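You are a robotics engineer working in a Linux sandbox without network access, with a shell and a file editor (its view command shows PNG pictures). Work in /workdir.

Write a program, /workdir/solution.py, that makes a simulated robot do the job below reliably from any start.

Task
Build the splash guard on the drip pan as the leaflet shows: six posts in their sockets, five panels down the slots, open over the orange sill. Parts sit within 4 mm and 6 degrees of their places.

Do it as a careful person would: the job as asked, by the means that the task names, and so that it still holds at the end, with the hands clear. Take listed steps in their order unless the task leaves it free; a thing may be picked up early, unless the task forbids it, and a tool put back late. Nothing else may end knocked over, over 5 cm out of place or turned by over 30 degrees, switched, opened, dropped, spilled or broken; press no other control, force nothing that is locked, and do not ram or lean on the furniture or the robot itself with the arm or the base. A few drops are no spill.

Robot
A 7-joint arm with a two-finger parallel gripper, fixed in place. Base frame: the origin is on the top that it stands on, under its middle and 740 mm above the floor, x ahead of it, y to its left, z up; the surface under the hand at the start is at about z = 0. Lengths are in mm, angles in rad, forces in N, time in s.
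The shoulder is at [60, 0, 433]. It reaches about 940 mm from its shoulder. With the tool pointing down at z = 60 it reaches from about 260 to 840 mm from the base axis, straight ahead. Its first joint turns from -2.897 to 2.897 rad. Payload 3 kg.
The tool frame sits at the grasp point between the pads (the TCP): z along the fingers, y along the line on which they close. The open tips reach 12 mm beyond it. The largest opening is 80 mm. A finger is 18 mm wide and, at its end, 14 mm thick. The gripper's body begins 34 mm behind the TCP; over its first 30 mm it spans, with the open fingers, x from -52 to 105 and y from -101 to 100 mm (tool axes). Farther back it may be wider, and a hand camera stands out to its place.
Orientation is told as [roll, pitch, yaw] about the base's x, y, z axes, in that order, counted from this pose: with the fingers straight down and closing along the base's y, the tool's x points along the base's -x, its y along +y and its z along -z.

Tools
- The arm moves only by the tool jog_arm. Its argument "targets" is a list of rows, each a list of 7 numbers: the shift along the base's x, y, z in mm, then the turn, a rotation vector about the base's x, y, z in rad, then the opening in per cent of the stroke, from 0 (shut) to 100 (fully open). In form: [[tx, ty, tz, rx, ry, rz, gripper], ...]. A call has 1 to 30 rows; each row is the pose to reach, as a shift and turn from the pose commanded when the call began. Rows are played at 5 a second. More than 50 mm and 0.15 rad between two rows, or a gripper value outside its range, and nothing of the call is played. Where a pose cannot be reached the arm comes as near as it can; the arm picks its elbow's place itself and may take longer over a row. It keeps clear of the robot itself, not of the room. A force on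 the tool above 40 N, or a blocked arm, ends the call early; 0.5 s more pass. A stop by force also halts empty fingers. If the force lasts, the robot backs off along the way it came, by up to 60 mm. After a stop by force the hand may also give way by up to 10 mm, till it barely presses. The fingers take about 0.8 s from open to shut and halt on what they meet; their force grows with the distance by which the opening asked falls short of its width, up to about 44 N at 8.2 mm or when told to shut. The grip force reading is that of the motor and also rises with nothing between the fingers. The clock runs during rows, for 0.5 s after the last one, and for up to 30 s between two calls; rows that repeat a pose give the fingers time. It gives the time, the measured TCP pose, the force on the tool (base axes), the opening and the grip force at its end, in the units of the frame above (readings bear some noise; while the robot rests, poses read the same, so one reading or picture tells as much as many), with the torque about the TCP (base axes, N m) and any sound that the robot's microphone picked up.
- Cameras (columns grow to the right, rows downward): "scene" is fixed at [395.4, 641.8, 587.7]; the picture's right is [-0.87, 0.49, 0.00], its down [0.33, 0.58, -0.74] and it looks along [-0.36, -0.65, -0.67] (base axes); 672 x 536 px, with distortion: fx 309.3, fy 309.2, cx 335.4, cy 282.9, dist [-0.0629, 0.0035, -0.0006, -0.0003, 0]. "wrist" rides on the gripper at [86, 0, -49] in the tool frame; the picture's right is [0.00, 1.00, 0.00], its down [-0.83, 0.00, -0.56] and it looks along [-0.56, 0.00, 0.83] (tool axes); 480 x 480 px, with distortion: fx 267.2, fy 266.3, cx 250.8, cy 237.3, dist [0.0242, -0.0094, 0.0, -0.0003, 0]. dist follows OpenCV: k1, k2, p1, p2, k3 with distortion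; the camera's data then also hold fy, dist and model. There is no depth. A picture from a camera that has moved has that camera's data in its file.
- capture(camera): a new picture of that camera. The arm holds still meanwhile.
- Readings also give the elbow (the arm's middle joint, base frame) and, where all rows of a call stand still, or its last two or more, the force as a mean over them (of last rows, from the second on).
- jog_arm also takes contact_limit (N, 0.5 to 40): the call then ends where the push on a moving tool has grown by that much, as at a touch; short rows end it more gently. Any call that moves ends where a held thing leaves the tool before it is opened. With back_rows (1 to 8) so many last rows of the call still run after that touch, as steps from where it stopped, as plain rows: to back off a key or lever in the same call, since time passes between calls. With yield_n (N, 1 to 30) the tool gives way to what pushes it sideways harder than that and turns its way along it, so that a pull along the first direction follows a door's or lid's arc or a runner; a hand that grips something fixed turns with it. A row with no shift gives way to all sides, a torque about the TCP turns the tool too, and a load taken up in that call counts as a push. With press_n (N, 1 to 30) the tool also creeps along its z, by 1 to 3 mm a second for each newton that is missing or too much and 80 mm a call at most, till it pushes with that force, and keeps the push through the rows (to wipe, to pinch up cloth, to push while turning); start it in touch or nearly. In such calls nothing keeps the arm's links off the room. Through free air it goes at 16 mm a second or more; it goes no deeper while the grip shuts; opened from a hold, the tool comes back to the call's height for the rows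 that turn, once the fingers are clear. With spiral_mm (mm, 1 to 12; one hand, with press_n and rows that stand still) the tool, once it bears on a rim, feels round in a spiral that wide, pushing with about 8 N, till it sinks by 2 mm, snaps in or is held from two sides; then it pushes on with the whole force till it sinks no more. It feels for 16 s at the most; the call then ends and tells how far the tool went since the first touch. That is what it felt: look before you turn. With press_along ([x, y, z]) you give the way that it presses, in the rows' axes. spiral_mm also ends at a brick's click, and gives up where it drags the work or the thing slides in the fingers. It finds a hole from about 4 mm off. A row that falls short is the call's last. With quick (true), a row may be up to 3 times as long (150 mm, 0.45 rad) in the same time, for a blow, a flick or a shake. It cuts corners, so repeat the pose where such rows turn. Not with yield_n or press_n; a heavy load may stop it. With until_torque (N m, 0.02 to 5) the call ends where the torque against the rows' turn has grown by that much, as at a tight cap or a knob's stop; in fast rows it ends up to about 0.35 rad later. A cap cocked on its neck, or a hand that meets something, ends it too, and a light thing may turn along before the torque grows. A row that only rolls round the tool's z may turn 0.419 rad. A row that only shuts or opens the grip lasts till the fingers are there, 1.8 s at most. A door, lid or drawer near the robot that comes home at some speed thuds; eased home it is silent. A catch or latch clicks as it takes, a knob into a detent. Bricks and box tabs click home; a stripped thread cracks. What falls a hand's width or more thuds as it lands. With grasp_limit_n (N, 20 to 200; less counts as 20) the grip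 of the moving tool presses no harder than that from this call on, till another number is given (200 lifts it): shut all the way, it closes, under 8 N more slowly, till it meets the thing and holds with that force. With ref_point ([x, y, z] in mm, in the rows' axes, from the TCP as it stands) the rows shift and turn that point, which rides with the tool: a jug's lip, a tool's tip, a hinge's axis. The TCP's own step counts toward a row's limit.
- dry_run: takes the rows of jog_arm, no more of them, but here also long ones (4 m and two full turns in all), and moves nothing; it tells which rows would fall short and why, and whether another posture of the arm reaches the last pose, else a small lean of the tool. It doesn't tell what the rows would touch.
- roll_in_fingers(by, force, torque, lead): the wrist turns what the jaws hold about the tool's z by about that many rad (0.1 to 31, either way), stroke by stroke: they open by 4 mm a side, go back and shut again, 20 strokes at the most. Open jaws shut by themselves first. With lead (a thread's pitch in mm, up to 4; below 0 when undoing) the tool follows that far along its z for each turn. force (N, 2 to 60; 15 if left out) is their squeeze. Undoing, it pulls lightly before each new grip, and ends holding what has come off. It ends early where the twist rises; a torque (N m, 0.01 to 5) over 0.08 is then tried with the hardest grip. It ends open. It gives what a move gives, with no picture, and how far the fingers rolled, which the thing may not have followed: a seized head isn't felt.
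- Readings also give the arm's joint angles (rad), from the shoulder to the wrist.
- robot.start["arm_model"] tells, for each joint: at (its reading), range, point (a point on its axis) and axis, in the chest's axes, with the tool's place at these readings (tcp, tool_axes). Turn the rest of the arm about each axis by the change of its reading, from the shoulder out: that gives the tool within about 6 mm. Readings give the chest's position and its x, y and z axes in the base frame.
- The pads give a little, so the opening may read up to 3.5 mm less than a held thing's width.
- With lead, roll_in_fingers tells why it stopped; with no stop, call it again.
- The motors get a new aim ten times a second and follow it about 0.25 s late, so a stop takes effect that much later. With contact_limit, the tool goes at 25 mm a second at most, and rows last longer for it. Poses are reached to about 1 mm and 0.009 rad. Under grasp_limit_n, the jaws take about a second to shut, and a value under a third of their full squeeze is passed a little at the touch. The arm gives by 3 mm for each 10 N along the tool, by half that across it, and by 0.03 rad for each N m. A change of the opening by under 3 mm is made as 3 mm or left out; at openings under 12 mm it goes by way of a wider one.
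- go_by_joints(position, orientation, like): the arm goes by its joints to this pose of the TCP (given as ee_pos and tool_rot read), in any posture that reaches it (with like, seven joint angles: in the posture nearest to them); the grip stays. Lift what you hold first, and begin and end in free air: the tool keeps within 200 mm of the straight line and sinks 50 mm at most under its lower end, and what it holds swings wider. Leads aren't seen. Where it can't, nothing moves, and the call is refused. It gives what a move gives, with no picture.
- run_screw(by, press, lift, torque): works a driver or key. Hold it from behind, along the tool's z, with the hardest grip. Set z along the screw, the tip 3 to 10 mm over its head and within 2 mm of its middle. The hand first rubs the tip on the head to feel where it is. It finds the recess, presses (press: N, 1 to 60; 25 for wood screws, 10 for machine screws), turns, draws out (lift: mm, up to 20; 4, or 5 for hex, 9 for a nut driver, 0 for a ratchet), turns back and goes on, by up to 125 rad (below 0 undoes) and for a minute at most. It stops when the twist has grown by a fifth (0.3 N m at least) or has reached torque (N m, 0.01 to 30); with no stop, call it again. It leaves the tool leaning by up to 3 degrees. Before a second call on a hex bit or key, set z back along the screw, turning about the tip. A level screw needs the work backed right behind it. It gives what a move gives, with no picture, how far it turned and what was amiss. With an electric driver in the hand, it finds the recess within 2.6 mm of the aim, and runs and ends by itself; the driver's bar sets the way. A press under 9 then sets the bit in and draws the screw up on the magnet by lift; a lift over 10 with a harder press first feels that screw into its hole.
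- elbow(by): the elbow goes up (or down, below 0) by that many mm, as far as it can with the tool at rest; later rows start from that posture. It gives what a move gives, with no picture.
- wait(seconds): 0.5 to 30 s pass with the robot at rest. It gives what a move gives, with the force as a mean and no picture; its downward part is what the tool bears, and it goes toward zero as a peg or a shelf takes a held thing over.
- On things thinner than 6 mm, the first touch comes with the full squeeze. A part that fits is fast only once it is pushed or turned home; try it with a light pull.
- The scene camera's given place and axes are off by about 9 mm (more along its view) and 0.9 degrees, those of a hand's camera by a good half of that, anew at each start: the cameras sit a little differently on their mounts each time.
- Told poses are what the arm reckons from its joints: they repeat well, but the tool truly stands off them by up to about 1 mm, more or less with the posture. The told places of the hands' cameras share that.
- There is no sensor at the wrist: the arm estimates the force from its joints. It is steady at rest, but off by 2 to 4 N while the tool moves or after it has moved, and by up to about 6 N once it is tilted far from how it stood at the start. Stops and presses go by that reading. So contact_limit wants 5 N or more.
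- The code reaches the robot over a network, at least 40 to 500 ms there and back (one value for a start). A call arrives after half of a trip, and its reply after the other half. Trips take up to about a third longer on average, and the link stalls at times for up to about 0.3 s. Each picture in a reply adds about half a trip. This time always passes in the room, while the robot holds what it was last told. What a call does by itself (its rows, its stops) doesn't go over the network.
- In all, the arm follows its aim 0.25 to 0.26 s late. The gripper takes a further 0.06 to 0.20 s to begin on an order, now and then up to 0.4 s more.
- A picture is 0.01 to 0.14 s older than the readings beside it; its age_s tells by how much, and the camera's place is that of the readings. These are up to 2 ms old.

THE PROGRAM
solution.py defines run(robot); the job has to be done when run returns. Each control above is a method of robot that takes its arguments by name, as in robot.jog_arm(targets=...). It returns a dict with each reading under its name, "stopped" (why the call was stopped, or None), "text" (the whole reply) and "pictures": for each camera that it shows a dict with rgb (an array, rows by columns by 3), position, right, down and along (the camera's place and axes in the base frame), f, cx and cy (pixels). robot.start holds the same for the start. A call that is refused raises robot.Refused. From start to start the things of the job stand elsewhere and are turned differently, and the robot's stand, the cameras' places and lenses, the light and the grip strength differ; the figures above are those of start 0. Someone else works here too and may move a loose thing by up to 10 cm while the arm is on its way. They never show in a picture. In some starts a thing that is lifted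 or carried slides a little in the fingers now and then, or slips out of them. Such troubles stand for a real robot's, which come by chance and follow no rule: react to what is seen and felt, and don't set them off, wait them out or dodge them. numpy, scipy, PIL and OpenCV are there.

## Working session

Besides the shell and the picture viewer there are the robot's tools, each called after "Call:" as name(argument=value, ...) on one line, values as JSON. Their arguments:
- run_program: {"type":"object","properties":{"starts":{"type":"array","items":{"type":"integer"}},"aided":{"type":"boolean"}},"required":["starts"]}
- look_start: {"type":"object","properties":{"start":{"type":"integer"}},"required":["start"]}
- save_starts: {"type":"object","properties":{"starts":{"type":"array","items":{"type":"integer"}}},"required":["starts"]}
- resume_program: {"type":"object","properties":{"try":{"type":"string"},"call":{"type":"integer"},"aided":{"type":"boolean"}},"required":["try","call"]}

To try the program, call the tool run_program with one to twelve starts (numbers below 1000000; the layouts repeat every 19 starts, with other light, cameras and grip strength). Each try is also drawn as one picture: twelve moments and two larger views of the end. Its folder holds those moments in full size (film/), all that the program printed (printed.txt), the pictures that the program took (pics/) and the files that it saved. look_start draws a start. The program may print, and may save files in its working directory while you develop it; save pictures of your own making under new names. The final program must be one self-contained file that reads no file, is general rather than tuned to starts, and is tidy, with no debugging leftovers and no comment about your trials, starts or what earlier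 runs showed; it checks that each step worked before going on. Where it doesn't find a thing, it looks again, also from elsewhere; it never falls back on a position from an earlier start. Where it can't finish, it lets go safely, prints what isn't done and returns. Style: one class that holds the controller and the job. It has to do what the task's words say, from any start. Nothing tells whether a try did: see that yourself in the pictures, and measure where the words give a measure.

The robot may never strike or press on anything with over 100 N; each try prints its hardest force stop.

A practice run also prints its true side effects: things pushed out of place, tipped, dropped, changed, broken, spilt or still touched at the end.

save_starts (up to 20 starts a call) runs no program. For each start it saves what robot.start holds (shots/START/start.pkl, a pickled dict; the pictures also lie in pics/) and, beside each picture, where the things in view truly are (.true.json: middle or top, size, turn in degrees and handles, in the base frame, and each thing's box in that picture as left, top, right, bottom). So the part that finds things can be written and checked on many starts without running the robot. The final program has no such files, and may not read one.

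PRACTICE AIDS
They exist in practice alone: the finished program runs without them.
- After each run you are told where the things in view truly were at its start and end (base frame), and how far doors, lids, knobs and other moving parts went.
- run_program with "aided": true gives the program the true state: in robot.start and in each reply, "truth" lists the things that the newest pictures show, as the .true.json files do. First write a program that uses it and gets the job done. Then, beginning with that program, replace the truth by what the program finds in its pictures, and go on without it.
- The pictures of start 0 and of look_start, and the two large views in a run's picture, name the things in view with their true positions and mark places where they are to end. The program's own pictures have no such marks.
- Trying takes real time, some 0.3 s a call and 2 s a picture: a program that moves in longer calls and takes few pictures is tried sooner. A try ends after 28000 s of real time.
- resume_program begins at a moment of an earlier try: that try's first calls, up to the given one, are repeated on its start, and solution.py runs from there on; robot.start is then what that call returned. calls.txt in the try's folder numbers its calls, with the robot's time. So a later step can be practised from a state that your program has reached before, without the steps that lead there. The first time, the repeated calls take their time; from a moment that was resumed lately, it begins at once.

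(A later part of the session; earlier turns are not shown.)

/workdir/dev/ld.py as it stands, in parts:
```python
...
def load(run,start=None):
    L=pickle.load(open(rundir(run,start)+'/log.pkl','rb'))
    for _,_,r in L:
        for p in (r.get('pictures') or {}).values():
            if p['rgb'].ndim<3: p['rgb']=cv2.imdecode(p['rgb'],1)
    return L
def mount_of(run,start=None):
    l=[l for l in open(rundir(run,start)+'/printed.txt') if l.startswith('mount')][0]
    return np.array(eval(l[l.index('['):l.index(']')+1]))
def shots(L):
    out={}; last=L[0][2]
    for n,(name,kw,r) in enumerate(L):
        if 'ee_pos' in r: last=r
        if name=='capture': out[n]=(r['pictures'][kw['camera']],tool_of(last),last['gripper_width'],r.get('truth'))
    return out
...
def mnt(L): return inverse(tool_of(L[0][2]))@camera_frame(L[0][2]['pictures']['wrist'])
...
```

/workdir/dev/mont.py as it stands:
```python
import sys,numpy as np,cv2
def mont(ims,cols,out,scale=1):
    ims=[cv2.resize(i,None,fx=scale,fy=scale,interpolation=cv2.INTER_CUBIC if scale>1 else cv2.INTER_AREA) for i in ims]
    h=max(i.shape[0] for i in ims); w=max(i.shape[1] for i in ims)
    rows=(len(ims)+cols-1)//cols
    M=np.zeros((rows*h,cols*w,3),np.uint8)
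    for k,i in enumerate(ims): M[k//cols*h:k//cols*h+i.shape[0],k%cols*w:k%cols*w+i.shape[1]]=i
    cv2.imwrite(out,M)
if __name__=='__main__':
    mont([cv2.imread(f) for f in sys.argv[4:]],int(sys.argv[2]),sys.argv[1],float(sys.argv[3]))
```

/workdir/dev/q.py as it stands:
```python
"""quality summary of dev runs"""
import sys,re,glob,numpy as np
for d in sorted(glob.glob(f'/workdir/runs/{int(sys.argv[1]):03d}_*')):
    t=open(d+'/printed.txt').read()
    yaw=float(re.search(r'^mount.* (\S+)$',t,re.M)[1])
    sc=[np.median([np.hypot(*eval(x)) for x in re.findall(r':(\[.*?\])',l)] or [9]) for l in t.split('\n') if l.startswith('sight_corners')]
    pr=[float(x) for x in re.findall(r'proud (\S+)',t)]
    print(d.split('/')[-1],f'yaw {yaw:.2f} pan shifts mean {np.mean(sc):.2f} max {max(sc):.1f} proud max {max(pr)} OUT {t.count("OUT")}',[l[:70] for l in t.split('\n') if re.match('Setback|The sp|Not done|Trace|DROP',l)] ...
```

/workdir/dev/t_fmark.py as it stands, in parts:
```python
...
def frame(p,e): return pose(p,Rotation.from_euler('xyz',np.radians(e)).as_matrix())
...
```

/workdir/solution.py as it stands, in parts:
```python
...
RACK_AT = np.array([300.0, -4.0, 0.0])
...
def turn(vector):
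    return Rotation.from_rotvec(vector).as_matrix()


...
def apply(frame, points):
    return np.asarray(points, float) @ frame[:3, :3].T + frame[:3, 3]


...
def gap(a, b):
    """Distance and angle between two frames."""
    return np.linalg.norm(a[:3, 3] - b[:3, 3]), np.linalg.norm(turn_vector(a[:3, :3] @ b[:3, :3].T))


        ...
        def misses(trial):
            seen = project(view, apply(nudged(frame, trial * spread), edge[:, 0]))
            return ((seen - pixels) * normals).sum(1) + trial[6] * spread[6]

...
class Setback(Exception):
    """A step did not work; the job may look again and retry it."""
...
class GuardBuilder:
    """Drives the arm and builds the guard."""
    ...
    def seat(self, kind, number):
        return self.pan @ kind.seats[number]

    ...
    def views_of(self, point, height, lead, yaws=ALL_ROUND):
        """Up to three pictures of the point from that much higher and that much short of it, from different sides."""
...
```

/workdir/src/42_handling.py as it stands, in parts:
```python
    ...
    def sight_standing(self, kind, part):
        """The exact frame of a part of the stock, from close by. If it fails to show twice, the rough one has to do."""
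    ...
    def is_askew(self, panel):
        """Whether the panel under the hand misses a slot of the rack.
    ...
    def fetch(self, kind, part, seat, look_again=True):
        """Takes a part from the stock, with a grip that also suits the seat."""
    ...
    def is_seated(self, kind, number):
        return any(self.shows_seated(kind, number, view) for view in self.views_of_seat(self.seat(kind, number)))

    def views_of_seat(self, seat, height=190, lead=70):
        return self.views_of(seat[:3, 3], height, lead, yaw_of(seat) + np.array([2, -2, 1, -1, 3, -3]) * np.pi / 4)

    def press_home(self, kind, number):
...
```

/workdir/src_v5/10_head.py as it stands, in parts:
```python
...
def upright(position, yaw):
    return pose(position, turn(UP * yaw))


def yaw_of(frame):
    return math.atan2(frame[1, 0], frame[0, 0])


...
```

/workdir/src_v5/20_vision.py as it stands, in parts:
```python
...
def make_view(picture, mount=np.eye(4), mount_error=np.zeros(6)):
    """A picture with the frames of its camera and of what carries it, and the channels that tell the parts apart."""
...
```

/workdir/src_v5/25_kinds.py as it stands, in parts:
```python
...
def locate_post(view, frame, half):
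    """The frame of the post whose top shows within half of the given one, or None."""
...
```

Call:
run_program(starts=[153,154,157,159,162,166,168,170], aided=true)

```text
start 153: the program ran to its end; ended at 437 s after 268 calls; force stops 0; side effects: none; picture: runs/094_start153/film.png
truly, at the start (base frame, mm): hexagonal drip pan middle [335.0, -214.0, 27.0], turned -20.0 degrees; slotted corner post middle [703.0, -265.0, 60.0], turned 180.0 degrees; slotted corner post middle [638.0, -265.0, 60.0], turned -155.0 degrees; slotted corner post middle [573.0, -265.0, 60.0], turned -130.0 degrees; slotted corner post middle [703.0, -355.0, 60.0], turned -105.0 degrees; slotted corner post middle [638.0, -355.0, 60.0], turned -80.0 degrees; slotted corner post middle [573.0, -355.0, 60.0], turned -55.0 degrees; guard panel middle [33.0, -215.0, 48.0], turned 180.0 degrees; guard panel middle [33.0, -263.0, 48.0], turned 180.0 degrees; guard panel middle [33.0, -311.0, 48.0], turned 180.0 degrees; guard panel middle [33.0, -359.0, 48.0], turned 180.0 degrees; guard panel middle [33.0, -407.0, 48.0], turned 180.0 degrees; splash guard kit board middle [333.0, -315.0, 14.0], turned 180.0 degrees
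truly, at the end (base frame, mm): hexagonal drip pan middle [336.0, -214.0, 27.0], turned -20.0 degrees; slotted corner post middle [439.0, -127.0, 66.0], turned 160.0 degrees; slotted corner post middle [463.0, -260.0, 66.0], turned -139.0 degrees; slotted corner post middle [360.0, -347.0, 66.0], turned 160.0 degrees; slotted corner post middle [312.0, -81.0, 66.0], turned 100.0 degrees; slotted corner post middle [209.0, -169.0, 66.0], turned 160.0 degrees; slotted corner post middle [233.0, -301.0, 66.0], turned -139.0 degrees; guard panel middle [376.0, -104.0, 72.0], turned -20.0 degrees; guard panel middle [451.0, -194.0, 72.0], turned -80.0 degrees; guard panel middle [260.0, -125.0, 72.0], turned -140.0 degrees; guard panel middle [221.0, -235.0, 72.0], turned 100.0 degrees; guard panel middle [412.0, -304.0, 72.0], turned -140.0 degrees; splash guard kit board middle [333.0, -315.0, 14.0], turned -180.0 degrees; splash guard leaflet middle [333.0, -583.0, 133.0], turned 180.0 degrees

start 154: the program ran to its end; ended at 581 s after 333 calls; force stops 0; side effects: none; picture: runs/094_start154/film.png
truly, at the start (base frame, mm): hexagonal drip pan middle [361.0, -56.0, 27.0], turned -59.0 degrees; slotted corner post middle [614.0, 239.0, 60.0], turned -135.0 degrees; slotted corner post middle [568.0, 193.0, 60.0], turned -110.0 degrees; slotted corner post middle [522.0, 147.0, 60.0], turned -85.0 degrees; slotted corner post middle [677.0, 175.0, 60.0], turned -60.0 degrees; slotted corner post middle [631.0, 129.0, 60.0], turned -35.0 degrees; slotted corner post middle [585.0, 83.0, 60.0], turned -10.0 degrees; guard panel middle [105.0, -199.0, 48.0], turned -135.0 degrees; guard panel middle [139.0, -233.0, 48.0], turned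 -135.0 degrees; guard panel middle [172.0, -267.0, 48.0], turned -135.0 degrees; guard panel middle [206.0, -301.0, 48.0], turned -135.0 degrees; guard panel middle [240.0, -335.0, 48.0], turned -135.0 degrees; rumpled yellow t-shirt middle [735.0, 372.0, 36.0], its own corners (two of the hem, then the upper outer ends) [[792.0, 428.0, 2.0], [748.0, 369.0, 2.0], [637.0, 404.0, 1.0], [833.0, 352.0, 1.0]], the middle of its top edge [668.0, 323.0, 5.0], 19% lying open
truly, at the end (base frame, mm): hexagonal drip pan middle [361.0, -56.0, 27.0], turned -59.0 degrees; slotted corner post middle [226.0, -59.0, 66.0], turned 61.0 degrees; slotted corner post middle [296.0, -175.0, 66.0], turned -119.0 degrees; slotted corner post middle [432.0, -171.0, 66.0], turned -178.0 degrees; slotted corner post middle [291.0, 59.0, 66.0], turned -119.0 degrees; slotted corner post middle [426.0, 63.0, 66.0], turned -58.0 degrees; slotted corner post middle [496.0, -53.0, 66.0], turned 2.0 degrees; guard panel middle [364.0, -173.0, 72.0], turned 1.0 degrees; guard panel middle [464.0, -112.0, 72.0], turned -119.0 degrees; guard panel middle [358.0, 61.0, 72.0], turned 1.0 degrees; guard panel middle [461.0, 5.0, 72.0], turned -59.0 degrees; guard panel middle [259.0, 1.0, 72.0], turned 61.0 degrees; splash guard kit board middle [387.0, -58.0, 14.0], turned -135.0 degrees; splash guard leaflet middle [577.0, -247.0, 133.0], turned -135.0 degrees

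start 157: the program ran to its end; ended at 393 s after 247 calls; force stops 0; side effects: none; picture: runs/094_start157/film.png
truly, at the start (base frame, mm): hexagonal drip pan middle [335.0, -185.0, 27.0], turned 97.0 degrees; slotted corner post middle [703.0, -265.0, 60.0], turned 180.0 degrees; slotted corner post middle [638.0, -265.0, 60.0], turned -155.0 degrees; slotted corner post middle [573.0, -265.0, 60.0], turned -130.0 degrees; slotted corner post middle [703.0, -355.0, 60.0], turned -105.0 degrees; slotted corner post middle [638.0, -355.0, 60.0], turned -80.0 degrees; slotted corner post middle [573.0, -355.0, 60.0], turned -55.0 degrees; guard panel middle [33.0, -215.0, 48.0], turned 180.0 degrees; guard panel middle [33.0, -263.0, 48.0], turned 180.0 degrees; guard panel middle [33.0, -311.0, 48.0], turned 180.0 degrees; guard panel middle [33.0, -359.0, 48.0], turned 180.0 degrees; guard panel middle [33.0, -407.0, 48.0], turned 180.0 degrees; splash guard kit board middle [333.0, -315.0, 14.0], turned 180.0 degrees
truly, at the end (base frame, mm): hexagonal drip pan middle [335.0, -185.0, 27.0], turned 97.0 degrees; slotted corner post middle [443.0, -104.0, 66.0], turned 157.0 degrees; slotted corner post middle [460.0, -238.0, 66.0], turned -143.0 degrees; slotted corner post middle [352.0, -320.0, 66.0], turned 157.0 degrees; slotted corner post middle [319.0, -52.0, 66.0], turned 97.0 degrees; slotted corner post middle [211.0, -133.0, 66.0], turned 37.0 degrees; slotted corner post middle [227.0, -267.0, 66.0], turned 97.0 degrees; guard panel middle [381.0, -78.0, 72.0], turned 157.0 degrees; guard panel middle [266.0, -92.0, 72.0], turned -143.0 degrees; guard panel middle [219.0, -200.0, 72.0], turned 97.0 degrees; guard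 panel middle [406.0, -279.0, 72.0], turned -143.0 degrees; guard panel middle [290.0, -293.0, 72.0], turned 157.0 degrees; splash guard kit board middle [333.0, -315.0, 14.0], turned -180.0 degrees

start 159: the program ran to its end; ended at 432 s after 256 calls; force stops 0; side effects: none; picture: runs/094_start159/film.png
truly, at the start (base frame, mm): hexagonal drip pan middle [401.0, -185.0, 27.0], turned -2.0 degrees; slotted corner post middle [803.0, -265.0, 60.0], turned 180.0 degrees; slotted corner post middle [738.0, -265.0, 60.0], turned -155.0 degrees; slotted corner post middle [673.0, -265.0, 60.0], turned -130.0 degrees; slotted corner post middle [803.0, -355.0, 60.0], turned -105.0 degrees; slotted corner post middle [738.0, -355.0, 60.0], turned -80.0 degrees; slotted corner post middle [673.0, -355.0, 60.0], turned -55.0 degrees; guard panel middle [133.0, -215.0, 48.0], turned 180.0 degrees; guard panel middle [133.0, -263.0, 48.0], turned 180.0 degrees; guard panel middle [133.0, -311.0, 48.0], turned 180.0 degrees; guard panel middle [133.0, -359.0, 48.0], turned 180.0 degrees; guard panel middle [133.0, -407.0, 48.0], turned 180.0 degrees; splash guard leaflet middle [433.0, -583.0, 133.0], turned 180.0 degrees; splash guard kit board middle [433.0, -315.0, 14.0], turned 180.0 degrees
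truly, at the end (base frame, mm): hexagonal drip pan middle [401.0, -185.0, 27.0], turned -2.0 degrees; slotted corner post middle [473.0, -71.0, 66.0], turned 58.0 degrees; slotted corner post middle [536.0, -190.0, 66.0], turned -122.0 degrees; slotted corner post middle [464.0, -304.0, 66.0], turned 178.0 degrees; slotted corner post middle [338.0, -66.0, 66.0], turned 118.0 degrees; slotted corner post middle [266.0, -180.0, 66.0], turned 177.0 degrees; slotted corner post middle [329.0, -299.0, 66.0], turned -122.0 degrees; guard panel middle [407.0, -68.0, 72.0], turned 178.0 degrees; guard panel middle [505.0, -131.0, 72.0], turned -62.0 degrees; guard panel middle [302.0, -123.0, 72.0], turned -122.0 degrees; guard panel middle [298.0, -241.0, 72.0], turned -62.0 degrees; guard panel middle [500.0, -248.0, 72.0], turned -122.0 degrees; splash guard kit board middle [433.0, -315.0, 14.0], turned -180.0 degrees

start 162: the program ran to its end; ended at 538 s after 359 calls; force stops 0; side effects: none; picture: runs/094_start162/film.png
truly, at the start (base frame, mm): hexagonal drip pan middle [355.0, -239.0, 27.0], turned -95.0 degrees; slotted corner post middle [753.0, -265.0, 60.0], turned 180.0 degrees; slotted corner post middle [688.0, -265.0, 60.0], turned -155.0 degrees; slotted corner post middle [623.0, -265.0, 60.0], turned -130.0 degrees; slotted corner post middle [753.0, -355.0, 60.0], turned -105.0 degrees; slotted corner post middle [688.0, -355.0, 60.0], turned -80.0 degrees; slotted corner post middle [623.0, -355.0, 60.0], turned -55.0 degrees; guard panel middle [83.0, -215.0, 48.0], turned 180.0 degrees; guard panel middle [83.0, -263.0, 48.0], turned 180.0 degrees; guard panel middle [83.0, -311.0, 48.0], turned 180.0 degrees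; guard panel middle [83.0, -359.0, 48.0], turned 180.0 degrees; guard panel middle [83.0, -407.0, 48.0], turned 180.0 degrees; splash guard leaflet middle [383.0, -583.0, 133.0], turned 180.0 degrees; splash guard kit board middle [383.0, -315.0, 14.0], turned 180.0 degrees
truly, at the end (base frame, mm): hexagonal drip pan middle [355.0, -239.0, 27.0], turned -95.0 degrees; slotted corner post middle [245.0, -162.0, 66.0], turned 25.0 degrees; slotted corner post middle [232.0, -296.0, 66.0], turned 85.0 degrees; slotted corner post middle [342.0, -374.0, 66.0], turned 145.0 degrees; slotted corner post middle [367.0, -105.0, 66.0], turned 84.0 degrees; slotted corner post middle [478.0, -183.0, 66.0], turned -95.0 degrees; slotted corner post middle [465.0, -318.0, 66.0], turned -35.0 degrees; guard panel middle [471.0, -252.0, 72.0], turned -95.0 degrees; guard panel middle [422.0, -144.0, 72.0], turned -35.0 degrees; guard panel middle [305.0, -134.0, 72.0], turned 25.0 degrees; guard panel middle [286.0, -335.0, 72.0], turned 145.0 degrees; guard panel middle [403.0, -346.0, 72.0], turned -155.0 degrees; splash guard kit board middle [383.0, -315.0, 14.0], turned 180.0 degrees; splash guard leaflet middle [383.0, -583.0, 133.0], turned 180.0 degrees

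start 166: the program ran to its end; ended at 547 s after 312 calls; force stops 0; side effects: none; picture: runs/094_start166/film.png
truly, at the start (base frame, mm): hexagonal drip pan middle [384.0, 73.0, 27.0], turned -54.0 degrees; slotted corner post middle [685.0, 310.0, 60.0], turned -135.0 degrees; slotted corner post middle [639.0, 264.0, 60.0], turned -110.0 degrees; slotted corner post middle [593.0, 218.0, 60.0], turned -85.0 degrees; slotted corner post middle [748.0, 246.0, 60.0], turned -60.0 degrees; slotted corner post middle [702.0, 200.0, 60.0], turned -35.0 degrees; slotted corner post middle [656.0, 154.0, 60.0], turned -10.0 degrees; guard panel middle [175.0, -129.0, 48.0], turned -135.0 degrees; guard panel middle [209.0, -163.0, 48.0], turned -135.0 degrees; guard panel middle [243.0, -197.0, 48.0], turned -135.0 degrees; guard panel middle [277.0, -231.0, 48.0], turned -135.0 degrees; guard panel middle [311.0, -265.0, 48.0], turned -135.0 degrees; splash guard leaflet middle [647.0, -177.0, 133.0], turned -135.0 degrees; splash guard kit board middle [458.0, 13.0, 14.0], turned -135.0 degrees
truly, at the end (base frame, mm): hexagonal drip pan middle [384.0, 73.0, 27.0], turned -55.0 degrees; slotted corner post middle [250.0, 60.0, 66.0], turned 66.0 degrees; slotted corner post middle [328.0, -50.0, 66.0], turned 125.0 degrees; slotted corner post middle [462.0, -37.0, 66.0], turned -175.0 degrees; slotted corner post middle [306.0, 183.0, 66.0], turned -115.0 degrees; slotted corner post middle [440.0, 196.0, 66.0], turned -55.0 degrees; slotted corner post middle [518.0, 86.0, 66.0], turned 5.0 degrees; guard panel middle [372.0, 190.0, 72.0], turned -175.0 degrees; guard panel middle [480.0, 140.0, 72.0], turned -55.0 degrees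; guard panel middle [278.0, 122.0, 72.0], turned -115.0 degrees; guard panel middle [490.0, 24.0, 72.0], turned -114.0 degrees; guard panel middle [395.0, -44.0, 72.0], turned -175.0 degrees; splash guard kit board middle [458.0, 13.0, 14.0], turned -135.0 degrees

start 168: the program ran to its end; ended at 377 s after 264 calls; force stops 0; side effects: none; picture: runs/094_start168/film.png
truly, at the start (base frame, mm): hexagonal drip pan middle [433.0, -197.0, 27.0], turned 87.0 degrees; slotted corner post middle [803.0, -265.0, 60.0], turned 180.0 degrees; slotted corner post middle [738.0, -265.0, 60.0], turned -155.0 degrees; slotted corner post middle [673.0, -265.0, 60.0], turned -130.0 degrees; slotted corner post middle [803.0, -355.0, 60.0], turned -105.0 degrees; slotted corner post middle [738.0, -355.0, 60.0], turned -80.0 degrees; slotted corner post middle [673.0, -355.0, 60.0], turned -55.0 degrees; guard panel middle [133.0, -215.0, 48.0], turned 180.0 degrees; guard panel middle [133.0, -263.0, 48.0], turned 180.0 degrees; guard panel middle [133.0, -311.0, 48.0], turned 180.0 degrees; guard panel middle [133.0, -359.0, 48.0], turned 180.0 degrees; guard panel middle [133.0, -407.0, 48.0], turned 180.0 degrees; splash guard leaflet middle [433.0, -583.0, 133.0], turned 180.0 degrees; splash guard kit board middle [433.0, -315.0, 14.0], turned 180.0 degrees
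truly, at the end (base frame, mm): hexagonal drip pan middle [432.0, -198.0, 27.0], turned 87.0 degrees; slotted corner post middle [319.0, -124.0, 66.0], turned 27.0 degrees; slotted corner post middle [311.0, -259.0, 66.0], turned 87.0 degrees; slotted corner post middle [425.0, -333.0, 66.0], turned -93.0 degrees; slotted corner post middle [440.0, -63.0, 66.0], turned -153.0 degrees; slotted corner post middle [553.0, -137.0, 66.0], turned -93.0 degrees; slotted corner post middle [545.0, -271.0, 66.0], turned -33.0 degrees; guard panel middle [497.0, -101.0, 72.0], turned -33.0 degrees; guard panel middle [380.0, -93.0, 72.0], turned -153.0 degrees; guard panel middle [315.0, -192.0, 72.0], turned -93.0 degrees; guard panel middle [369.0, -296.0, 72.0], turned -33.0 degrees; guard panel middle [484.0, -302.0, 72.0], turned -153.0 degrees; splash guard kit board middle [433.0, -315.0, 14.0], turned -180.0 degrees; splash guard leaflet middle [433.0, -583.0, 133.0], turned 180.0 degrees

start 170: the program ran to its end; ended at 419 s after 247 calls; force stops 0; side effects: none; picture: runs/094_start170/film.png
truly, at the start (base frame, mm): hexagonal drip pan middle [451.0, -285.0, 27.0], turned 110.0 degrees; slotted corner post middle [788.0, -262.0, 60.0], turned -180.0 degrees; slotted corner post middle [723.0, -262.0, 60.0], turned -155.0 degrees; slotted corner post middle [658.0, -262.0, 60.0], turned -130.0 degrees; slotted corner post middle [788.0, -352.0, 60.0], turned -105.0 degrees; slotted corner post middle [723.0, -352.0, 60.0], turned -80.0 degrees; slotted corner post middle [658.0, -352.0, 60.0], turned -55.0 degrees; guard panel middle [118.0, -214.0, 48.0], turned -180.0 degrees; guard panel middle [118.0, -262.0, 48.0],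 turned -180.0 degrees; guard panel middle [118.0, -310.0, 48.0], turned -180.0 degrees; guard panel middle [118.0, -358.0, 48.0], turned -180.0 degrees; guard panel middle [118.0, -406.0, 48.0], turned -180.0 degrees; splash guard leaflet middle [433.0, -583.0, 133.0], turned 180.0 degrees
truly, at the end (base frame, mm): hexagonal drip pan middle [451.0, -285.0, 27.0], turned 110.0 degrees; slotted corner post middle [539.0, -182.0, 66.0], turned 169.0 degrees; slotted corner post middle [584.0, -309.0, 66.0], turned -130.0 degrees; slotted corner post middle [497.0, -413.0, 66.0], turned 170.0 degrees; slotted corner post middle [406.0, -158.0, 66.0], turned 110.0 degrees; slotted corner post middle [318.0, -261.0, 66.0], turned 170.0 degrees; slotted corner post middle [364.0, -388.0, 66.0], turned -130.0 degrees; guard panel middle [472.0, -170.0, 72.0], turned 170.0 degrees; guard panel middle [362.0, -209.0, 72.0], turned -130.0 degrees; guard panel middle [341.0, -326.0, 72.0], turned -70.0 degrees; guard panel middle [540.0, -362.0, 72.0], turned -130.0 degrees; guard panel middle [430.0, -401.0, 72.0], turned 170.0 degrees; splash guard kit board middle [418.0, -313.0, 14.0], turned -180.0 degrees; splash guard leaflet middle [433.0, -583.0, 133.0], turned 180.0 degrees
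```

```bash
cd /workdir && cat src/*.py > solution.py; python3 dev/q.py 94; for d in runs/094_*; do echo $d $(grep -E "^(ASIDE|TURNED)" $d/printed.txt | sed 's/ASIDE//; s/TURNED//' | tr '\n' ' '); done
```

```text
094_start153 yaw -79.85 pan shifts mean 0.42 max 0.6 proud max 0.8 OUT 0 ['Setback: stopped in row 5: the held thing left the tool; the commanded', 'The splash guard is built.']
094_start154 yaw -118.68 pan shifts mean 0.51 max 1.2 proud max 27.5 OUT 0 ['Setback: the elbow would touch the shelf.', 'Setback: the elbow would touch the shelf.', 'Setback: the hand falls short of its aim.', 'Setback: the hand falls short of its aim.', 'The splash guard is built.']
094_start157 yaw 36.96 pan shifts mean 0.64 max 1.1 proud max 0.8 OUT 0 ['The splash guard is built.']
094_start159 yaw -62.11 pan shifts mean 1.84 max 3.8 proud max 1.5 OUT 0 ['The splash guard is built.']
094_start162 yaw -155.10 pan shifts mean 0.95 max 2.1 proud max 41.7 OUT 0 ['Setback: stopped in row 4: the held thing left the tool; the commanded', 'Setback: stopped in row 3: the held thing left the tool; the commanded', 'Setback: stopped in row 4: the held thing left the tool; the commanded', 'Setback: stopped in row 4: the held thing left the tool; the commanded', 'The splash guard is built.']
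094_start166 yaw -114.24 pan shifts mean 0.96 max 2.6 proud max 27.6 OUT 1 ['Setback: the elbow would touch the shelf.', 'Setback: the panel does not enter its seat.', 'The splash guard is built.']
094_start168 yaw 26.98 pan shifts mean 0.45 max 0.9 proud max 0.7 OUT 0 ['Setback: stopped in row 4: the held thing left the tool; the commanded', 'The splash guard is built.']
094_start170 yaw 49.83 pan shifts mean 0.54 max 0.9 proud max 0.4 OUT 0 ['The splash guard is built.']
runs/094_start153 [0.36 0.02] 0.001 [0.15 0.01] 0.001 [0.15 0.05] 0.001 [0.12 0.02] 0.001 [0.24 0. ] 0.0
runs/094_start154 [0.32 0.09] 0.002 [0.07 0.05] 0.0 0.001 [0.08 0.06] 0.002 0.0 [0.01 0.05] 0.0 [0.08 0.02] 0.002 [0.32 0.13] 0.001 [0.19 0.09] 0.0
runs/094_start157 [0.06 0.03] 0.001 [0.12 0.05] 0.002 [0.14 0. ] 0.001 [0.05 0.06] 0.001 [0.27 0.02] 0.001
runs/094_start159 [0.66 0.06] 0.004 [0.76 0.2 ] 0.006 [0.26 0.11] 0.002 [0.67 0.02] 0.003 [0.37 0.18] 0.003
runs/094_start162 [0.19 0.05] 0.001 [0.09 0.01] 0.002 [0.25 0.13] 0.002 [0.18 0.11] 0.002 [0.17 0.04] 0.001 [0.12 0.02] 0.001 [0.25 0.09] 0.001
runs/094_start166 [0.19 0.01] 0.001 [0.17 0.2 ] 0.001 [0.12 0.16] 0.001 [0.37 0.01] 0.0 [0.14 0.03] 0.002 [0.22 0.01] 0.001 [0.24 0.02] 0.006
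runs/094_start168 [0.09 0.08] 0.001 [0.28 0.03] 0.0 [0.1 0.11] 0.001 [0.37 0.04] 0.002 [0.24 0.01] 0.001
runs/094_start170 [0.69 0.11] 0.001 [0.43 0.21] 0.001 [0.32 0.45] 0.005 [0.31 0.08] 0.0 [0.21 0.04] 0.001
```

```bash
cd /workdir && for s in 154 166; do echo == $s; grep -B7 -A1 "^Setback" runs/094_start$s/printed.txt | cut -c1-175; done; grep -v "^  #" runs/094_start166/printed.txt | sed -n '/survey_rack/,$p' | grep -v -E "^(ASIDE|TURNED|find_pan|inspect)" | cut -c1-120; grep -E "^(mount|sight_c)" runs/094_start159/printed.txt
```

```text
== 154
  #141 jog t=242.1 p=[239.4, -335.4, 207.3] F=[0.6, 1.7, 0.6] w=25.9 q=[-2.7, 0.44, 1.44, 2.72, -0.93, 0.56, -1.21] 
  #142 capture {'camera': 'wrist'}
  #143 jog t=245.2 p=[208.2, -303.3, 207.6] F=[0.8, 0.5, -0.7] w=25.9 q=[-2.12, -0.17, 1.13, 2.9, 0.46, 0.35, -2.22] 
  #144 capture {'camera': 'wrist'}
ASIDE [0.32 0.09]
  #145 jog t=247.2 p=[239.6, -334.7, 206.5] F=[1.8, 2.7, -1.2] w=25.9 q=[-2.39, 0.04, 1.28, 2.79, -0.13, 0.35, -1.77] 
TURNED 0.002
Setback: the elbow would touch the shelf.
  #146 go_ t=248.3 p=[239.6, -334.6, 206.5] F=[1.9, 2.7, -1.1] w=25.9 q=[-2.39, 0.04, 1.28, 2.79, -0.13, 0.35, -1.77] dq=0.09 
--
  #161 jog t=275.3 p=[218.4, -288.7, 206.9] F=[3.1, 1.9, -1.6] w=25.9 q=[0.9, 0.78, -1.46, 2.87, 1.18, 0.57, -2.46] 
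  #162 capture {'camera': 'wrist'}
  #163 jog t=277.3 p=[186.6, -257.0, 207.2] F=[2.9, 1.5, -1.2] w=25.9 q=[1.06, 0.76, -1.54, 3.0, 1.22, 0.54, -2.48] 
  #164 capture {'camera': 'wrist'}
ASIDE [0.07 0.05]
  #165 jog t=279.2 p=[218.3, -288.8, 207.1] F=[2.9, 0.7, -1.8] w=25.9 q=[0.9, 0.78, -1.46, 2.87, 1.17, 0.56, -2.46] 
TURNED 0.0
Setback: the elbow would touch the shelf.
  #166 jog t=280.7 p=[218.4, -288.3, 214.8] F=[2.7, 0.8, -0.5] w=31.9 q=[0.94, 0.79, -1.51, 2.88, 1.14, 0.59, -2.44] 
--
  #177 jog t=301.7 p=[206.5, -261.6, 207.0] F=[1.9, 1.7, -0.2] w=25.9 q=[1.04, 0.77, -1.51, 2.96, 1.2, 0.56, -2.43] 
  #178 capture {'camera': 'wrist'}
  #179 jog t=303.5 p=[181.8, -237.5, 207.0] F=[2.7, 2.7, -1.8] w=25.9 q=[1.23, 1.38, -1.4, 3.03, 1.57, 1.14, -2.54] 
ODD 179 ['out of reach, approached as far as the arm can: row 2 (row 2: joint 4 at its end (1 is at the shoulder); short by 10.0 mm and 0.0 rad)']
  #180 jog t=304.5 p=[181.9, -237.6, 206.9] F=[2.8, 2.7, -1.9] w=25.9 q=[1.22, 1.38, -1.4, 3.03, 1.57, 1.14, -2.54] 
ODD 180 ['out of reach, approached as far as the arm can: row 1 (row 1: joint 4 at its end (1 is at the shoulder); short by 10.0 mm and 0.0 rad)']
TURNED 0.001
Setback: the hand falls short of its aim.
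  #181 jog t=306.1 p=[182.6, -238.1, 214.4] F=[1.6, 0.9, -1.5] w=31.9 q=[1.24, 1.49, -1.41, 3.03, 1.57, 1.26, -2.54] 
--
  #213 jog t=361.3 p=[206.4, -261.6, 207.1] F=[2.7, 1.6, -0.5] w=25.9 q=[1.04, 0.77, -1.51, 2.96, 1.2, 0.56, -2.44] 
  #214 capture {'camera': 'wrist'}
  #215 jog t=363.2 p=[181.6, -237.5, 206.5] F=[0.3, 0.9, 0.3] w=25.9 q=[1.23, 1.39, -1.4, 3.03, 1.58, 1.15, -2.54] 
ODD 215 ['out of reach, approached as far as the arm can: row 2 (row 2: joint 4 at its end (1 is at the shoulder); short by 10.0 mm and 0.0 rad)']
  #216 jog t=364.1 p=[181.9, -237.5, 206.7] F=[0.8, 0.4, 0.3] w=25.9 q=[1.23, 1.39, -1.4, 3.03, 1.57, 1.15, -2.54] 
ODD 216 ['out of reach, approached as far as the arm can: row 1 (row 1: joint 4 at its end (1 is at the shoulder); short by 10.0 mm and 0.0 rad)']
TURNED 0.0
Setback: the hand falls short of its aim.
  #217 jog t=365.7 p=[182.3, -238.2, 214.3] F=[1.8, 2.7, -0.2] w=32.0 q=[1.24, 1.5, -1.41, 3.03, 1.57, 1.27, -2.54] 
== 166
  #148 jog t=253.5 p=[311.2, -264.8, 206.6] F=[0.1, -1.3, 1.1] w=25.9 q=[-2.53, 0.7, 1.48, 2.73, -1.19, 0.77, -0.79] 
  #149 capture {'camera': 'wrist'}
  #150 jog t=256.3 p=[279.5, -233.3, 207.1] F=[0.0, -1.9, 2.0] w=25.9 q=[-2.8, 0.39, 1.74, 2.9, -0.94, 0.49, -0.96] 
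  #151 capture {'camera': 'wrist'}
ASIDE [0.19 0.01]
  #152 jog t=258.4 p=[310.7, -264.8, 206.8] F=[-1.7, -1.7, 2.1] w=25.9 q=[-2.51, 0.35, 1.51, 2.78, -0.83, 0.48, -1.02] 
TURNED 0.001
Setback: the elbow would touch the shelf.
  #153 jog t=259.9 p=[310.6, -264.9, 214.7] F=[-0.7, -0.6, 1.7] w=31.8 q=[-2.58, 0.37, 1.59, 2.78, -0.83, 0.52, -1.02] 
--
  #274 jog t=476.8 p=[214.4, -89.1, 111.3] F=[-0.9, -1.0, 2.5] w=2.2 q=[0.29, 0.33, -0.37, 2.93, -0.85, 0.64, 0.0] 
  #275 jog t=479.4 p=[214.9, -88.6, 82.2] F=[1.6, -1.5, 2.7] w=2.2 q=[0.28, 0.48, -0.36, 2.88, -0.87, 0.55, 0.06] stopped in row 9: the force on the tool changed by as much a
  #276 jog t=480.6 p=[214.9, -88.6, 82.1] F=[0.4, -2.0, 2.4] w=2.2 q=[0.28, 0.48, -0.36, 2.88, -0.87, 0.55, 0.06] stopped in row 2: the force on the tool changed by as much a
  #277 jog t=482.1 p=[214.9, -88.6, 82.1] F=[0.0, -2.0, 2.7] w=22.6 q=[0.28, 0.48, -0.35, 2.88, -0.87, 0.55, 0.06] 
  #278 jog t=484.5 p=[320.3, -149.9, 210.1] F=[0.5, -2.4, 3.2] w=22.6 q=[0.22, 0.06, -0.42, 2.74, -0.76, 1.01, -0.36] 
set_down@278 w=22.6
put_back@278 done
Setback: the panel does not enter its seat.
  #279 jog t=486.1 p=[320.5, -149.7, 215.0] F=[0.6, -1.9, 1.7] w=30.3 q=[0.22, 0.04, -0.42, 2.74, -0.75, 1.03, -0.37] 
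survey_rack@140 [[300.5, 91.2], [301.3, 43.2], [301.3, -4.9], [301.3, -52.8], [300.5, -100.8]]
Setback: the elbow would touch the shelf.
survey_rack@159 [[300.5, 91.3], [300.5, 43.2], [301.3, -4.9], [300.5, -52.8], [301.3, -100.9]]
fit_held@173 top [-0.1, -0.2, -0.8] low [-0.2, -0.1, -0.8] share 0.64 tilt 0 x 0
fit_held@177 top [-0.2, -0.1, 0.3] low [-0.1, -0.0, 0.3] share 0.61 tilt 0 x -0
sight_corners@177 1:[-1.6, -1.9] 2:[-1.9, -1.9] 3:[-2.0, -1.6]
insert@179 proud 0.1
install@182 == panel 1
fit_held@194 top [-0.8, -0.3, 1.0] low [0.1, -0.1, 1.0] share 0.63 tilt -0 x 0
fit_held@198 top [0.7, 0.1, -1.7] low [0.1, 0.1, -1.7] share 0.62 tilt -1 x -1
sight_corners@198 0:[0.1, 1.0] 1:[0.4, 0.4] 2:[-0.0, 0.9]
insert@200 proud 0.5
install@203 == panel 0
fit_held@215 top [-0.2, -0.3, -1.0] low [-0.5, -0.0, -1.1] share 0.73 tilt 15 x 35
fit_held@219 top [-0.4, -0.1, 0.4] low [-0.6, 0.0, 0.3] share 0.78 tilt 15 x 35
sight_corners@219 3:[0.3, 0.1] 4:[0.5, 0.3] 5:[0.7, -0.2]
insert@221 proud 0.3
install@224 == panel 4
ODD 229 ['out of reach, approached as far as the arm can: row 2 (row 2: joint 4 at its end (1 is at the shoulder); short
fit_held@237 top [0.1, -0.2, -0.4] low [0.6, -0.2, -0.4] share 0.64 tilt -0 x 0
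fit_held@242 top [0.1, -0.0, -0.3] low [0.1, 0.1, -0.3] share 0.66 tilt -0 x 0
sight_corners@242 2:[-0.7, -0.9] 3:[-0.5, -1.3] 4:[-0.9, -1.0]
insert@244 proud 0.3
install@247 == panel 2
fit_held@261 top [-0.6, -0.3, -0.4] low [-1.7, 0.1, -1.4] share 0.69 tilt 45 x 46
fit_held@265 top [0.3, 0.0, -1.1] low [0.8, -0.1, -0.7] share 0.73 tilt 46 x 45
sight_corners@265 3:[0.8, 0.7] 4:[0.9, 1.2] 5:[0.8, 1.6]
insert@269 OUT
fit_held@270 top [-0.4, -0.0, 0.3] low [-0.7, 0.0, -0.0] share 0.77 tilt 46 x 46
fit_held@270 top [-5.0, 0.2, 7.1] low [-12.5, 0.2, 2.2] share 0.72 tilt 31 x 53
fit_held@270 top [-0.2, 0.2, 1.5] low [-1.3, 0.2, 0.6] share 0.70 tilt 37 x 50
fit_held@270 top [6.5, -0.0, -5.9] low [12.4, 0.1, 1.3] share 0.73 tilt 54 x 40
fit_held@270 top [13.1, 0.0, -10.9] low [23.1, -0.0, 3.3] share 0.70 tilt 60 x 35
set_down@278 w=22.6
put_back@278 done
Setback: the panel does not enter its seat.
survey_rack@283 [[302.7, -101.4]]
fit_held@295 top [-0.8, -0.3, -0.8] low [-1.4, 0.2, -1.4] share 0.71 tilt 45 x 46
fit_held@299 top [0.2, -0.0, -0.4] low [0.5, -0.3, -0.1] share 0.69 tilt 46 x 45
sight_corners@299 3:[-0.1, -1.0] 4:[0.0, -0.4] 5:[-0.1, 0.1]
insert@301 proud 27.6
lower@308 press 1.9
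install@310 == panel 3
The splash guard is built.
cpu 54
                                                                                                                        
mount [4.9383, 3.7568, 6.7893, -0.0054, 0.0067, -0.0031] [ 400.57 -184.71   32.  ] -62.107842549548444
sight_corners@35 0:[0.3, -0.1] 1:[0.1, -0.4] 4:[-0.8, 1.0] 5:[-0.0, 0.1]
sight_corners@53 0:[-1.0, -0.8] 3:[0.0, 0.6] 4:[-0.1, -0.0] 5:[0.1, -0.4]
sight_corners@71 1:[-0.7, 0.6] 2:[-1.1, 0.5]
sight_corners@90 3:[2.8, 0.3] 4:[2.7, -0.5] 5:[4.2, -1.5]
sight_corners@109 1:[-2.4, -0.1] 2:[-2.0, -0.4]
sight_corners@128 3:[0.5, 0.7]
sight_corners@156 0:[-0.3, -0.2] 1:[-0.1, -0.1] 5:[-2.1, -0.6]
sight_corners@177 0:[4.2, -2.5] 4:[1.4, -0.9] 5:[2.3, -2.5]
sight_corners@202 3:[0.8, 2.3] 4:[0.5, 2.6] 5:[0.4, 2.3]
sight_corners@226 1:[-2.3, 0.0] 2:[-2.4, -0.3] 3:[-3.7, -0.0]
sight_corners@248 1:[5.0, -0.4] 2:[3.7, 0.9] 3:[2.4, 0.6]
```

```bash
cd /workdir && sed -n 1,62p src/42_handling.py && sed -n '/def views_of(/,$p' src/30_motion.py | head -24
```

```text
    # ------------------------------------------------------------ handling a part

    def misses_at(self, frame):
        """How often a part at about this place has failed to be gripped, or to enter its seat afterwards."""
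        return sum(np.linalg.norm(place - frame[:3, 3]) < 20 for place in self.misses)

    def grip(self, kind, part, tool=None):
        """Shuts the fingers on the part, which they meet as the tool would in that pose."""
        self.set_opening(0)
        frame = inverse(self.tool if tool is None else tool) @ part
        self.held = Record(kind=kind, frame=frame, home=self.tool @ frame, guesses=[frame])
        self.check_grip()
        self.misses = [place for place in self.misses if np.linalg.norm(place - part[:3, 3]) > 55]

    def check_grip(self):
        if abs(self.width - self.held.kind.thickness) > 2:
            raise Setback(f"the {self.held.kind.name} is not in the fingers")

    def sight_standing(self, kind, part):
        """The exact frame of a part of the stock, from close by. If it fails to show twice, the rough one has to do."""
        view = self.look()
        seen = kind.locate(view, part, 8)
        if seen is None and kind is self.posts:     # it may stand on its foot, beside its hole
            seen = kind.locate(view, shifted(part, POST_FOOT * UP), 25)
        if seen is None and self.misses_at(part) % 5 == 2:
            return part
        if seen is None:
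            raise Setback(f"the {kind.name} does not stand as it seemed to")
        if kind is self.panels and (gap(seen, part)[1] > 0.05 or self.is_askew(seen)):
            raise Setback("the panel sticks askew in the rack")
        return seen

    def is_askew(self, panel):
        """Whether the panel under the hand misses a slot of the rack.

        Once a part has left the fingers, a second view from aside also has to show the top edge at its due height.
        """
        is_turned = gap(panel, self.board)[1] > 0.04
        if is_turned or self.lost_at is None:
            return is_turned
        above = self.aim
        hand_y, panel_y = ((inverse(self.board) @ frame)[1, 3] for frame in (above, panel))
        towards_y = panel_y if abs(panel_y - hand_y) > 30 else RACK_AT[1]
        self.glide(shifted(above, math.copysign(45, towards_y - hand_y) * self.board[:3, 1]))
        aside = locate_panel(self.look(), panel, 8)
        self.glide(above)
        return aside is None or np.dot(gap(aside, panel), (1, 60)) > 3

    def fetch(self, kind, part, seat, look_again=True):
        """Takes a part from the stock, with a grip that also suits the seat."""
        self.misses.append(part[:3, 3])
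        paths, costs = zip(*(self.seat_path(kind, seat, inverse(grasp)) for grasp in kind.grasps))
        seating = self.path_costs(paths, costs).reshape(-1, len(kind.turns)).min(1).repeat(len(kind.turns))
        paths = [self.lift_path(kind, part, grasp) for grasp in kind.grasps]
        taking = kind.grasp_costs + self.crowding([path[0] for path in paths], part)
        choice = self.travel_to_best(paths, taking + seating)
        self.opening = kind.opening
        self.glide(paths[choice][2 if kind is self.posts else -1])
        seen = self.sight_standing(kind, part) if look_again else part
        path = self.lift_path(kind, seen, kind.grasps[choice])
        self.glide(path[1])
        self.glide(path[0], step=5, contact_limit=12)
    def views_of(self, point, height, lead, yaws=ALL_ROUND):
        """Up to three pictures of the point from that much higher and that much short of it, from different sides."""
        for _ in range(3):
            try:
                view = self.look_from(lambda yaw: point + height * UP - lead * heading(yaw), yaws)
            except OutOfReach:
                return
            yield view
            yaws = yaws[heading(yaws) @ view.tool[:3, 0] > -0.6]
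            if not len(yaws):
                return

    def overviews(self):
        """Pairs of pictures in which to look for the kit: as the arm stands, then with the hand looking round."""
        yield [self.look(), self.look_at_scene()]
        centre = self.chain.points[0] * (1, 1, 0) + 320 * UP
        for bearing in (-0.4, 0.4, -1.1):
            yield [self.look_from(lambda yaw: centre + 230 * heading(yaw), [bearing]), self.look_at_scene()]

    def find_board(self):
        """Finds the board by the posts in its holder, first roughly and then from close by."""
        self.board, self.board_doubt = None, 40.0
        for views in self.overviews():
            holder, share = search_holder(views, (450, -50), 550)
```

```bash
cd /workdir && cat > dev/t_err.py <<'E'
"""python3 dev/t_err.py RUN START: seen minus true post tops, per view"""
exec(open('/workdir/dev/ld.py').read())
run,st=map(int,sys.argv[1:3]); L=load(run,st); S=shots(L); err=mount_of(run,st); m=mnt(L)
for n,(pic,tool,w,T) in S.items():
    if pic['rgb'].shape[1]!=480 or not T: continue
    v=make_view(pic,m,err); D=[]
    for x in T:
        if 'post' in x['name'] and abs(x['centre'][2]-66)<2 and np.linalg.norm(np.array(x['centre'][:2])-v.tool[:2,3])<150:
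            f=upright((*x['centre'][:2],117),np.radians(x['yaw'])); s=locate_post(v,f,8)
            if s is not None: D.append((s-f)[:3,3])
    if D:
        d=np.mean(D,0); q=[r for _,_,r in L[:n+1] if 'joint angles' in r][-1]['joint angles']
        print(n,len(D),'base',d[:2].round(1),'tool',(d@v.tool[:3,:3])[:2].round(1),'z',round(v.tool[2,3]),'yaw',round(np.degrees(yaw_of(v.tool))),'q',np.round(q,1))
E
python3 dev/t_err.py 94 159
```

```text
40 1 base [ 0.7 -0.5] tool [ 0.7 -0.4] z 168 yaw -62 q [-0.7  0.4  0.   2.4 -0.   0.4 -2.7]
53 1 base [-1.  -0.9] tool [1.3 0.3] z 168 yaw -122 q [-0.8  0.2 -0.1  2.7  0.   0.3 -1.8]
58 2 base [-0.9 -0.7] tool [1.1 0.4] z 169 yaw -123 q [-0.8  0.2  0.   2.7 -0.   0.2 -1.8]
76 1 base [-0.2 -0.2] tool [0.2 0.1] z 168 yaw -122 q [-0.4  0.4  0.   2.3 -0.   0.4 -1.4]
90 1 base [ 2.9 -1.9] tool [-2.7 -1.8] z 167 yaw 178 q [ 1.1  0.9 -1.3  2.8  1.   0.9 -1.2]
95 2 base [ 3.  -1.3] tool [-2.8 -1.2] z 167 yaw 178 q [ 1.1  0.9 -1.3  2.8  1.   0.9 -1.2]
109 1 base [-0.3  0.6] tool [0.3 0.6] z 168 yaw 178 q [ 0.1  0.3 -0.2  2.5  0.1  0.6 -0.2]
114 2 base [-0.7  0.2] tool [0.7 0.2] z 168 yaw 178 q [ 0.1  0.3 -0.2  2.5  0.1  0.6 -0.2]
133 1 base [ 0.2 -0.5] tool [-0.2 -0.5] z 168 yaw 178 q [-0.3  0.1  0.1  2.8 -0.1  0.7 -0.1]
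156 2 base [-0.4  0. ] tool [-0.2 -0.4] z 210 yaw 58 q [ 0.1  0.4 -0.6  2.2  0.4  0.6  1.3]
161 2 base [ 0.2 -0.2] tool [-0.1  0.2] z 209 yaw 58 q [ 0.1  0.4 -0.6  2.2  0.4  0.6  1.3]
177 2 base [ 1.4 -1.9] tool [-2.3  0.4] z 210 yaw 118 q [ 1.1  0.7 -1.5  2.8  1.2  0.7 -0.4]
182 3 base [ 2.7 -2.3] tool [-3.3  1.4] z 210 yaw 118 q [ 1.1  0.6 -1.5  2.8  1.1  0.7 -0.4]
202 3 base [2.5 0.7] tool [1.9 1.7] z 211 yaw 58 q [-1.2  0.3  0.8  2.5  2.7 -0.5 -1. ]
207 2 base [3. 1.] tool [2.5 2. ] z 210 yaw 58 q [-1.2  0.3  0.9  2.5  2.6 -0.5 -0.9]
226 2 base [-0.  -0.1] tool [0.1 0.1] z 209 yaw -62 q [ 0.3  0.3 -0.5  2.4  0.3  0.5 -2.5]
231 2 base [0.1 0.2] tool [-0.2 -0.2] z 209 yaw -62 q [ 0.3  0.3 -0.5  2.4  0.3  0.5 -2.5]
248 2 base [2.9 1.4] tool [-2.8  1.5] z 210 yaw 178 q [ 1.5  1.1 -1.5  2.7  1.4  1.1 -1.2]
253 2 base [3.  1.4] tool [-2.9  1.5] z 210 yaw 178 q [ 1.5  1.1 -1.5  2.7  1.4  1.1 -1.2]
255 3 base [ 2.5 -0.7] tool [-2.5 -0.7] z 323 yaw -180 q [ 1.5  1.  -2.   2.7  1.   1.2 -1.3]
```

```bash
cd /workdir && python3 - <<'E'
import re
f='src/42_handling.py'; t=open(f).read()
i=t.index("        if kind is self.panels and (gap(seen, part)[1] > 0.05 or self.is_askew(seen)):"); j=t.index("    def fetch(")
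t=t[:i]+'''        if kind is self.panels and max(gap(seen, frame)[1] for frame in (part, self.board)) > 0.04:
            raise Setback("the panel sticks askew in the rack")
        return seen

    def sight_aslant(self, panel):
        """A panel of the stock as it shows from beside its plane, where a raised end looks like a turn."""
        for view in self.side_views(panel):
            seen = locate_panel(view, panel, 8)
            if seen is not None:
                return seen
        raise Setback("the panel does not stand as it seemed to")

'''+t[j:]
a='''        self.misses.append(part[:3, 3])
        paths, costs = zip(*(self.seat_path'''
b='''        self.misses.append(part[:3, 3])
        may_be_askew = look_again and kind is self.panels and self.lost_at is not None
        rough = self.sight_aslant(part) if may_be_askew else part
        paths, costs = zip(*(self.seat_path'''
assert a in t; t=t.replace(a,b)
a="seen = self.sight_standing(kind, part) if look_again else part"; assert a in t
t=t.replace(a,"seen = self.sight_standing(kind, rough) if look_again else part")
a='''    def views_of_seat(self, seat, height=190, lead=70):
        return self.views_of(seat[:3, 3], height, lead, yaw_of(seat) + np.array([2, -2, 1, -1, 3, -3]) * np.pi / 4)
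'''
b='''    def side_views(self, frame, height=190, lead=70):
        return self.views_of(frame[:3, 3], height, lead, yaw_of(frame) + np.array([2, -2, 1, -1, 3, -3]) * np.pi / 4)
'''
assert a in t; t=t.replace(a,b).replace('views_of_seat','side_views')
open(f,'w').write(t)
f='src/44_recovery.py'; t=open(f).read(); open(f,'w').write(t.replace('views_of_seat','side_views'))
E
python3 dev/wrap.py; grep -n "views_of_seat\|is_askew" src/*.py dev/footer.py dev/inject.py
cat > dev/x_ask.py <<'E'
_st,_fe=GuardBuilder.sight_standing,GuardBuilder.take
_lp=locate_panel
def locate_panel(view,frame,half):
    import sys
    r=_lp(view,frame,half); names=[sys._getframe(k).f_code.co_name for k in (1,2)]
    for n in ('sight_aslant','sight_standing'):
        if n in names: print('ASIDE',n[6:9],r is not None and round(gap(r,frame)[1],3))
    return r
def take(s,kind,seat):
    if kind is s.panels and s.lost_at is None: s.lost_at=apply(s.board,RACK_AT)
    return _fe(s,kind,seat)
GuardBuilder.take=take
E
python3 dev/mk.py extra=dev/x_ask.py "resume=((529,84,-135),(485,162,-153.5),[2.2073,2.3704,5.0038,-0.0022,0.002,-0.0045],[0,1,2,3,4,5],[])" && sed -i 's/for frame in (part, self.board)) > 0.04/for frame in (part,)) > 0.04/' solution.py && grep -c "in (part,))" solution.py
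```

```text
DROPS=[]
STOP=99
RESUME=((529,84,-135),(485,162,-153.5),[2.2073,2.3704,5.0038,-0.0022,0.002,-0.0045],[0,1,2,3,4,5],[])
1
```

Call:
resume_program(try="087_start1054", call=159, aided=true)

```text
start 1054: the program ran to its end; ended at 546 s after 189 calls; force stops 0; side effects: none; picture: runs/095_start1054/film.png
truly, at the start (base frame, mm): hexagonal drip pan middle [484.0, 162.0, 27.0], turned -154.0 degrees; slotted corner post middle [755.0, 380.0, 60.0], turned -135.0 degrees; slotted corner post middle [709.0, 334.0, 60.0], turned -110.0 degrees; slotted corner post middle [663.0, 288.0, 60.0], turned -85.0 degrees; slotted corner post middle [819.0, 317.0, 60.0], turned -60.0 degrees; slotted corner post middle [773.0, 271.0, 60.0], turned -35.0 degrees; slotted corner post middle [727.0, 225.0, 60.0], turned -10.0 degrees; guard panel middle [246.0, -58.0, 48.0], turned -135.0 degrees; guard panel middle [280.0, -92.0, 48.0], turned -135.0 degrees; guard panel middle [314.0, -126.0, 48.0], turned -135.0 degrees; guard panel middle [348.0, -160.0, 48.0], turned -135.0 degrees; guard panel middle [382.0, -194.0, 48.0], turned -135.0 degrees; splash guard kit board middle [529.0, 83.0, 14.0], turned -135.0 degrees
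truly, at the end (base frame, mm): hexagonal drip pan middle [484.0, 161.0, 27.0], turned -154.0 degrees; slotted corner post middle [493.0, 296.0, 66.0], turned -153.0 degrees; slotted corner post middle [606.0, 221.0, 66.0], turned -94.0 degrees; slotted corner post middle [597.0, 87.0, 66.0], turned -154.0 degrees; slotted corner post middle [372.0, 236.0, 66.0], turned 147.0 degrees; slotted corner post middle [363.0, 102.0, 66.0], turned -154.0 degrees; slotted corner post middle [476.0, 27.0, 66.0], turned -94.0 degrees; guard panel middle [549.0, 259.0, 72.0], turned -34.0 degrees; guard panel middle [420.0, 64.0, 72.0], turned -34.0 degrees; guard panel middle [602.0, 154.0, 72.0], turned -94.0 degrees; guard panel middle [536.0, 57.0, 72.0], turned -154.0 degrees; guard panel middle [368.0, 169.0, 72.0], turned -94.0 degrees; splash guard kit board middle [529.0, 83.0, 14.0], turned -135.0 degrees; splash guard leaflet middle [718.0, -106.0, 133.0], turned -135.0 degrees
```

```bash
cd /workdir && cat src/*.py > solution.py; grep -v "^  #" $(ls -d runs/09*_start1054 | tail -1)/printed.txt | grep -v -E "^(find_pan|inspect|sight_corners|fit_held|survey)" | cut -c1-150
```

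```text
ASIDE asl 0.037
ASIDE sta 0.052
Setback: the panel sticks askew in the rack.
ASIDE asl 0.002
ASIDE sta 0.004
insert@35 proud -0.1
install@38 == panel 2
ASIDE asl 0.066
ASIDE sta 0.053
Setback: the panel sticks askew in the rack.
ASIDE asl 0.005
ASIDE sta 0.004
insert@68 proud -0.2
install@71 == panel 3
ASIDE asl 0.001
ASIDE sta 0.0
insert@96 proud -0.0
install@99 == panel 1
ASIDE asl 0.003
ASIDE sta 0.001
insert@127 proud -0.2
install@130 == panel 4
ASIDE asl 0.037
ASIDE sta 0.051
Setback: the panel sticks askew in the rack.
search_fallen@152 n=3 ([375.7, -195.8, 58.6], [-87.2, -11.9, 47.7]) mark 0.61 truth ([375.0, -197.0, 60.0], 12, -131.0)
search_fallen@158 n=3 ([373.8, -196.7, 62.7], [-89.1, -11.8, 49.1]) mark 0.80 truth ([375.0, -197.0, 60.0], 12, -131.0)
insert@181 proud -0.2
install@184 == panel 0
The splash guard is built.
cpu 49
                                                                                                                                                      
```

```bash
cd /workdir && sed -i 's/for frame in (part, self.board)) > 0.04:/for frame in (part, self.board)) > 0.035:/' src/42_handling.py && python3 dev/mk.py extra=dev/x_ask.py
```

```text
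DROPS=[]
STOP=99
RESUME=None
```

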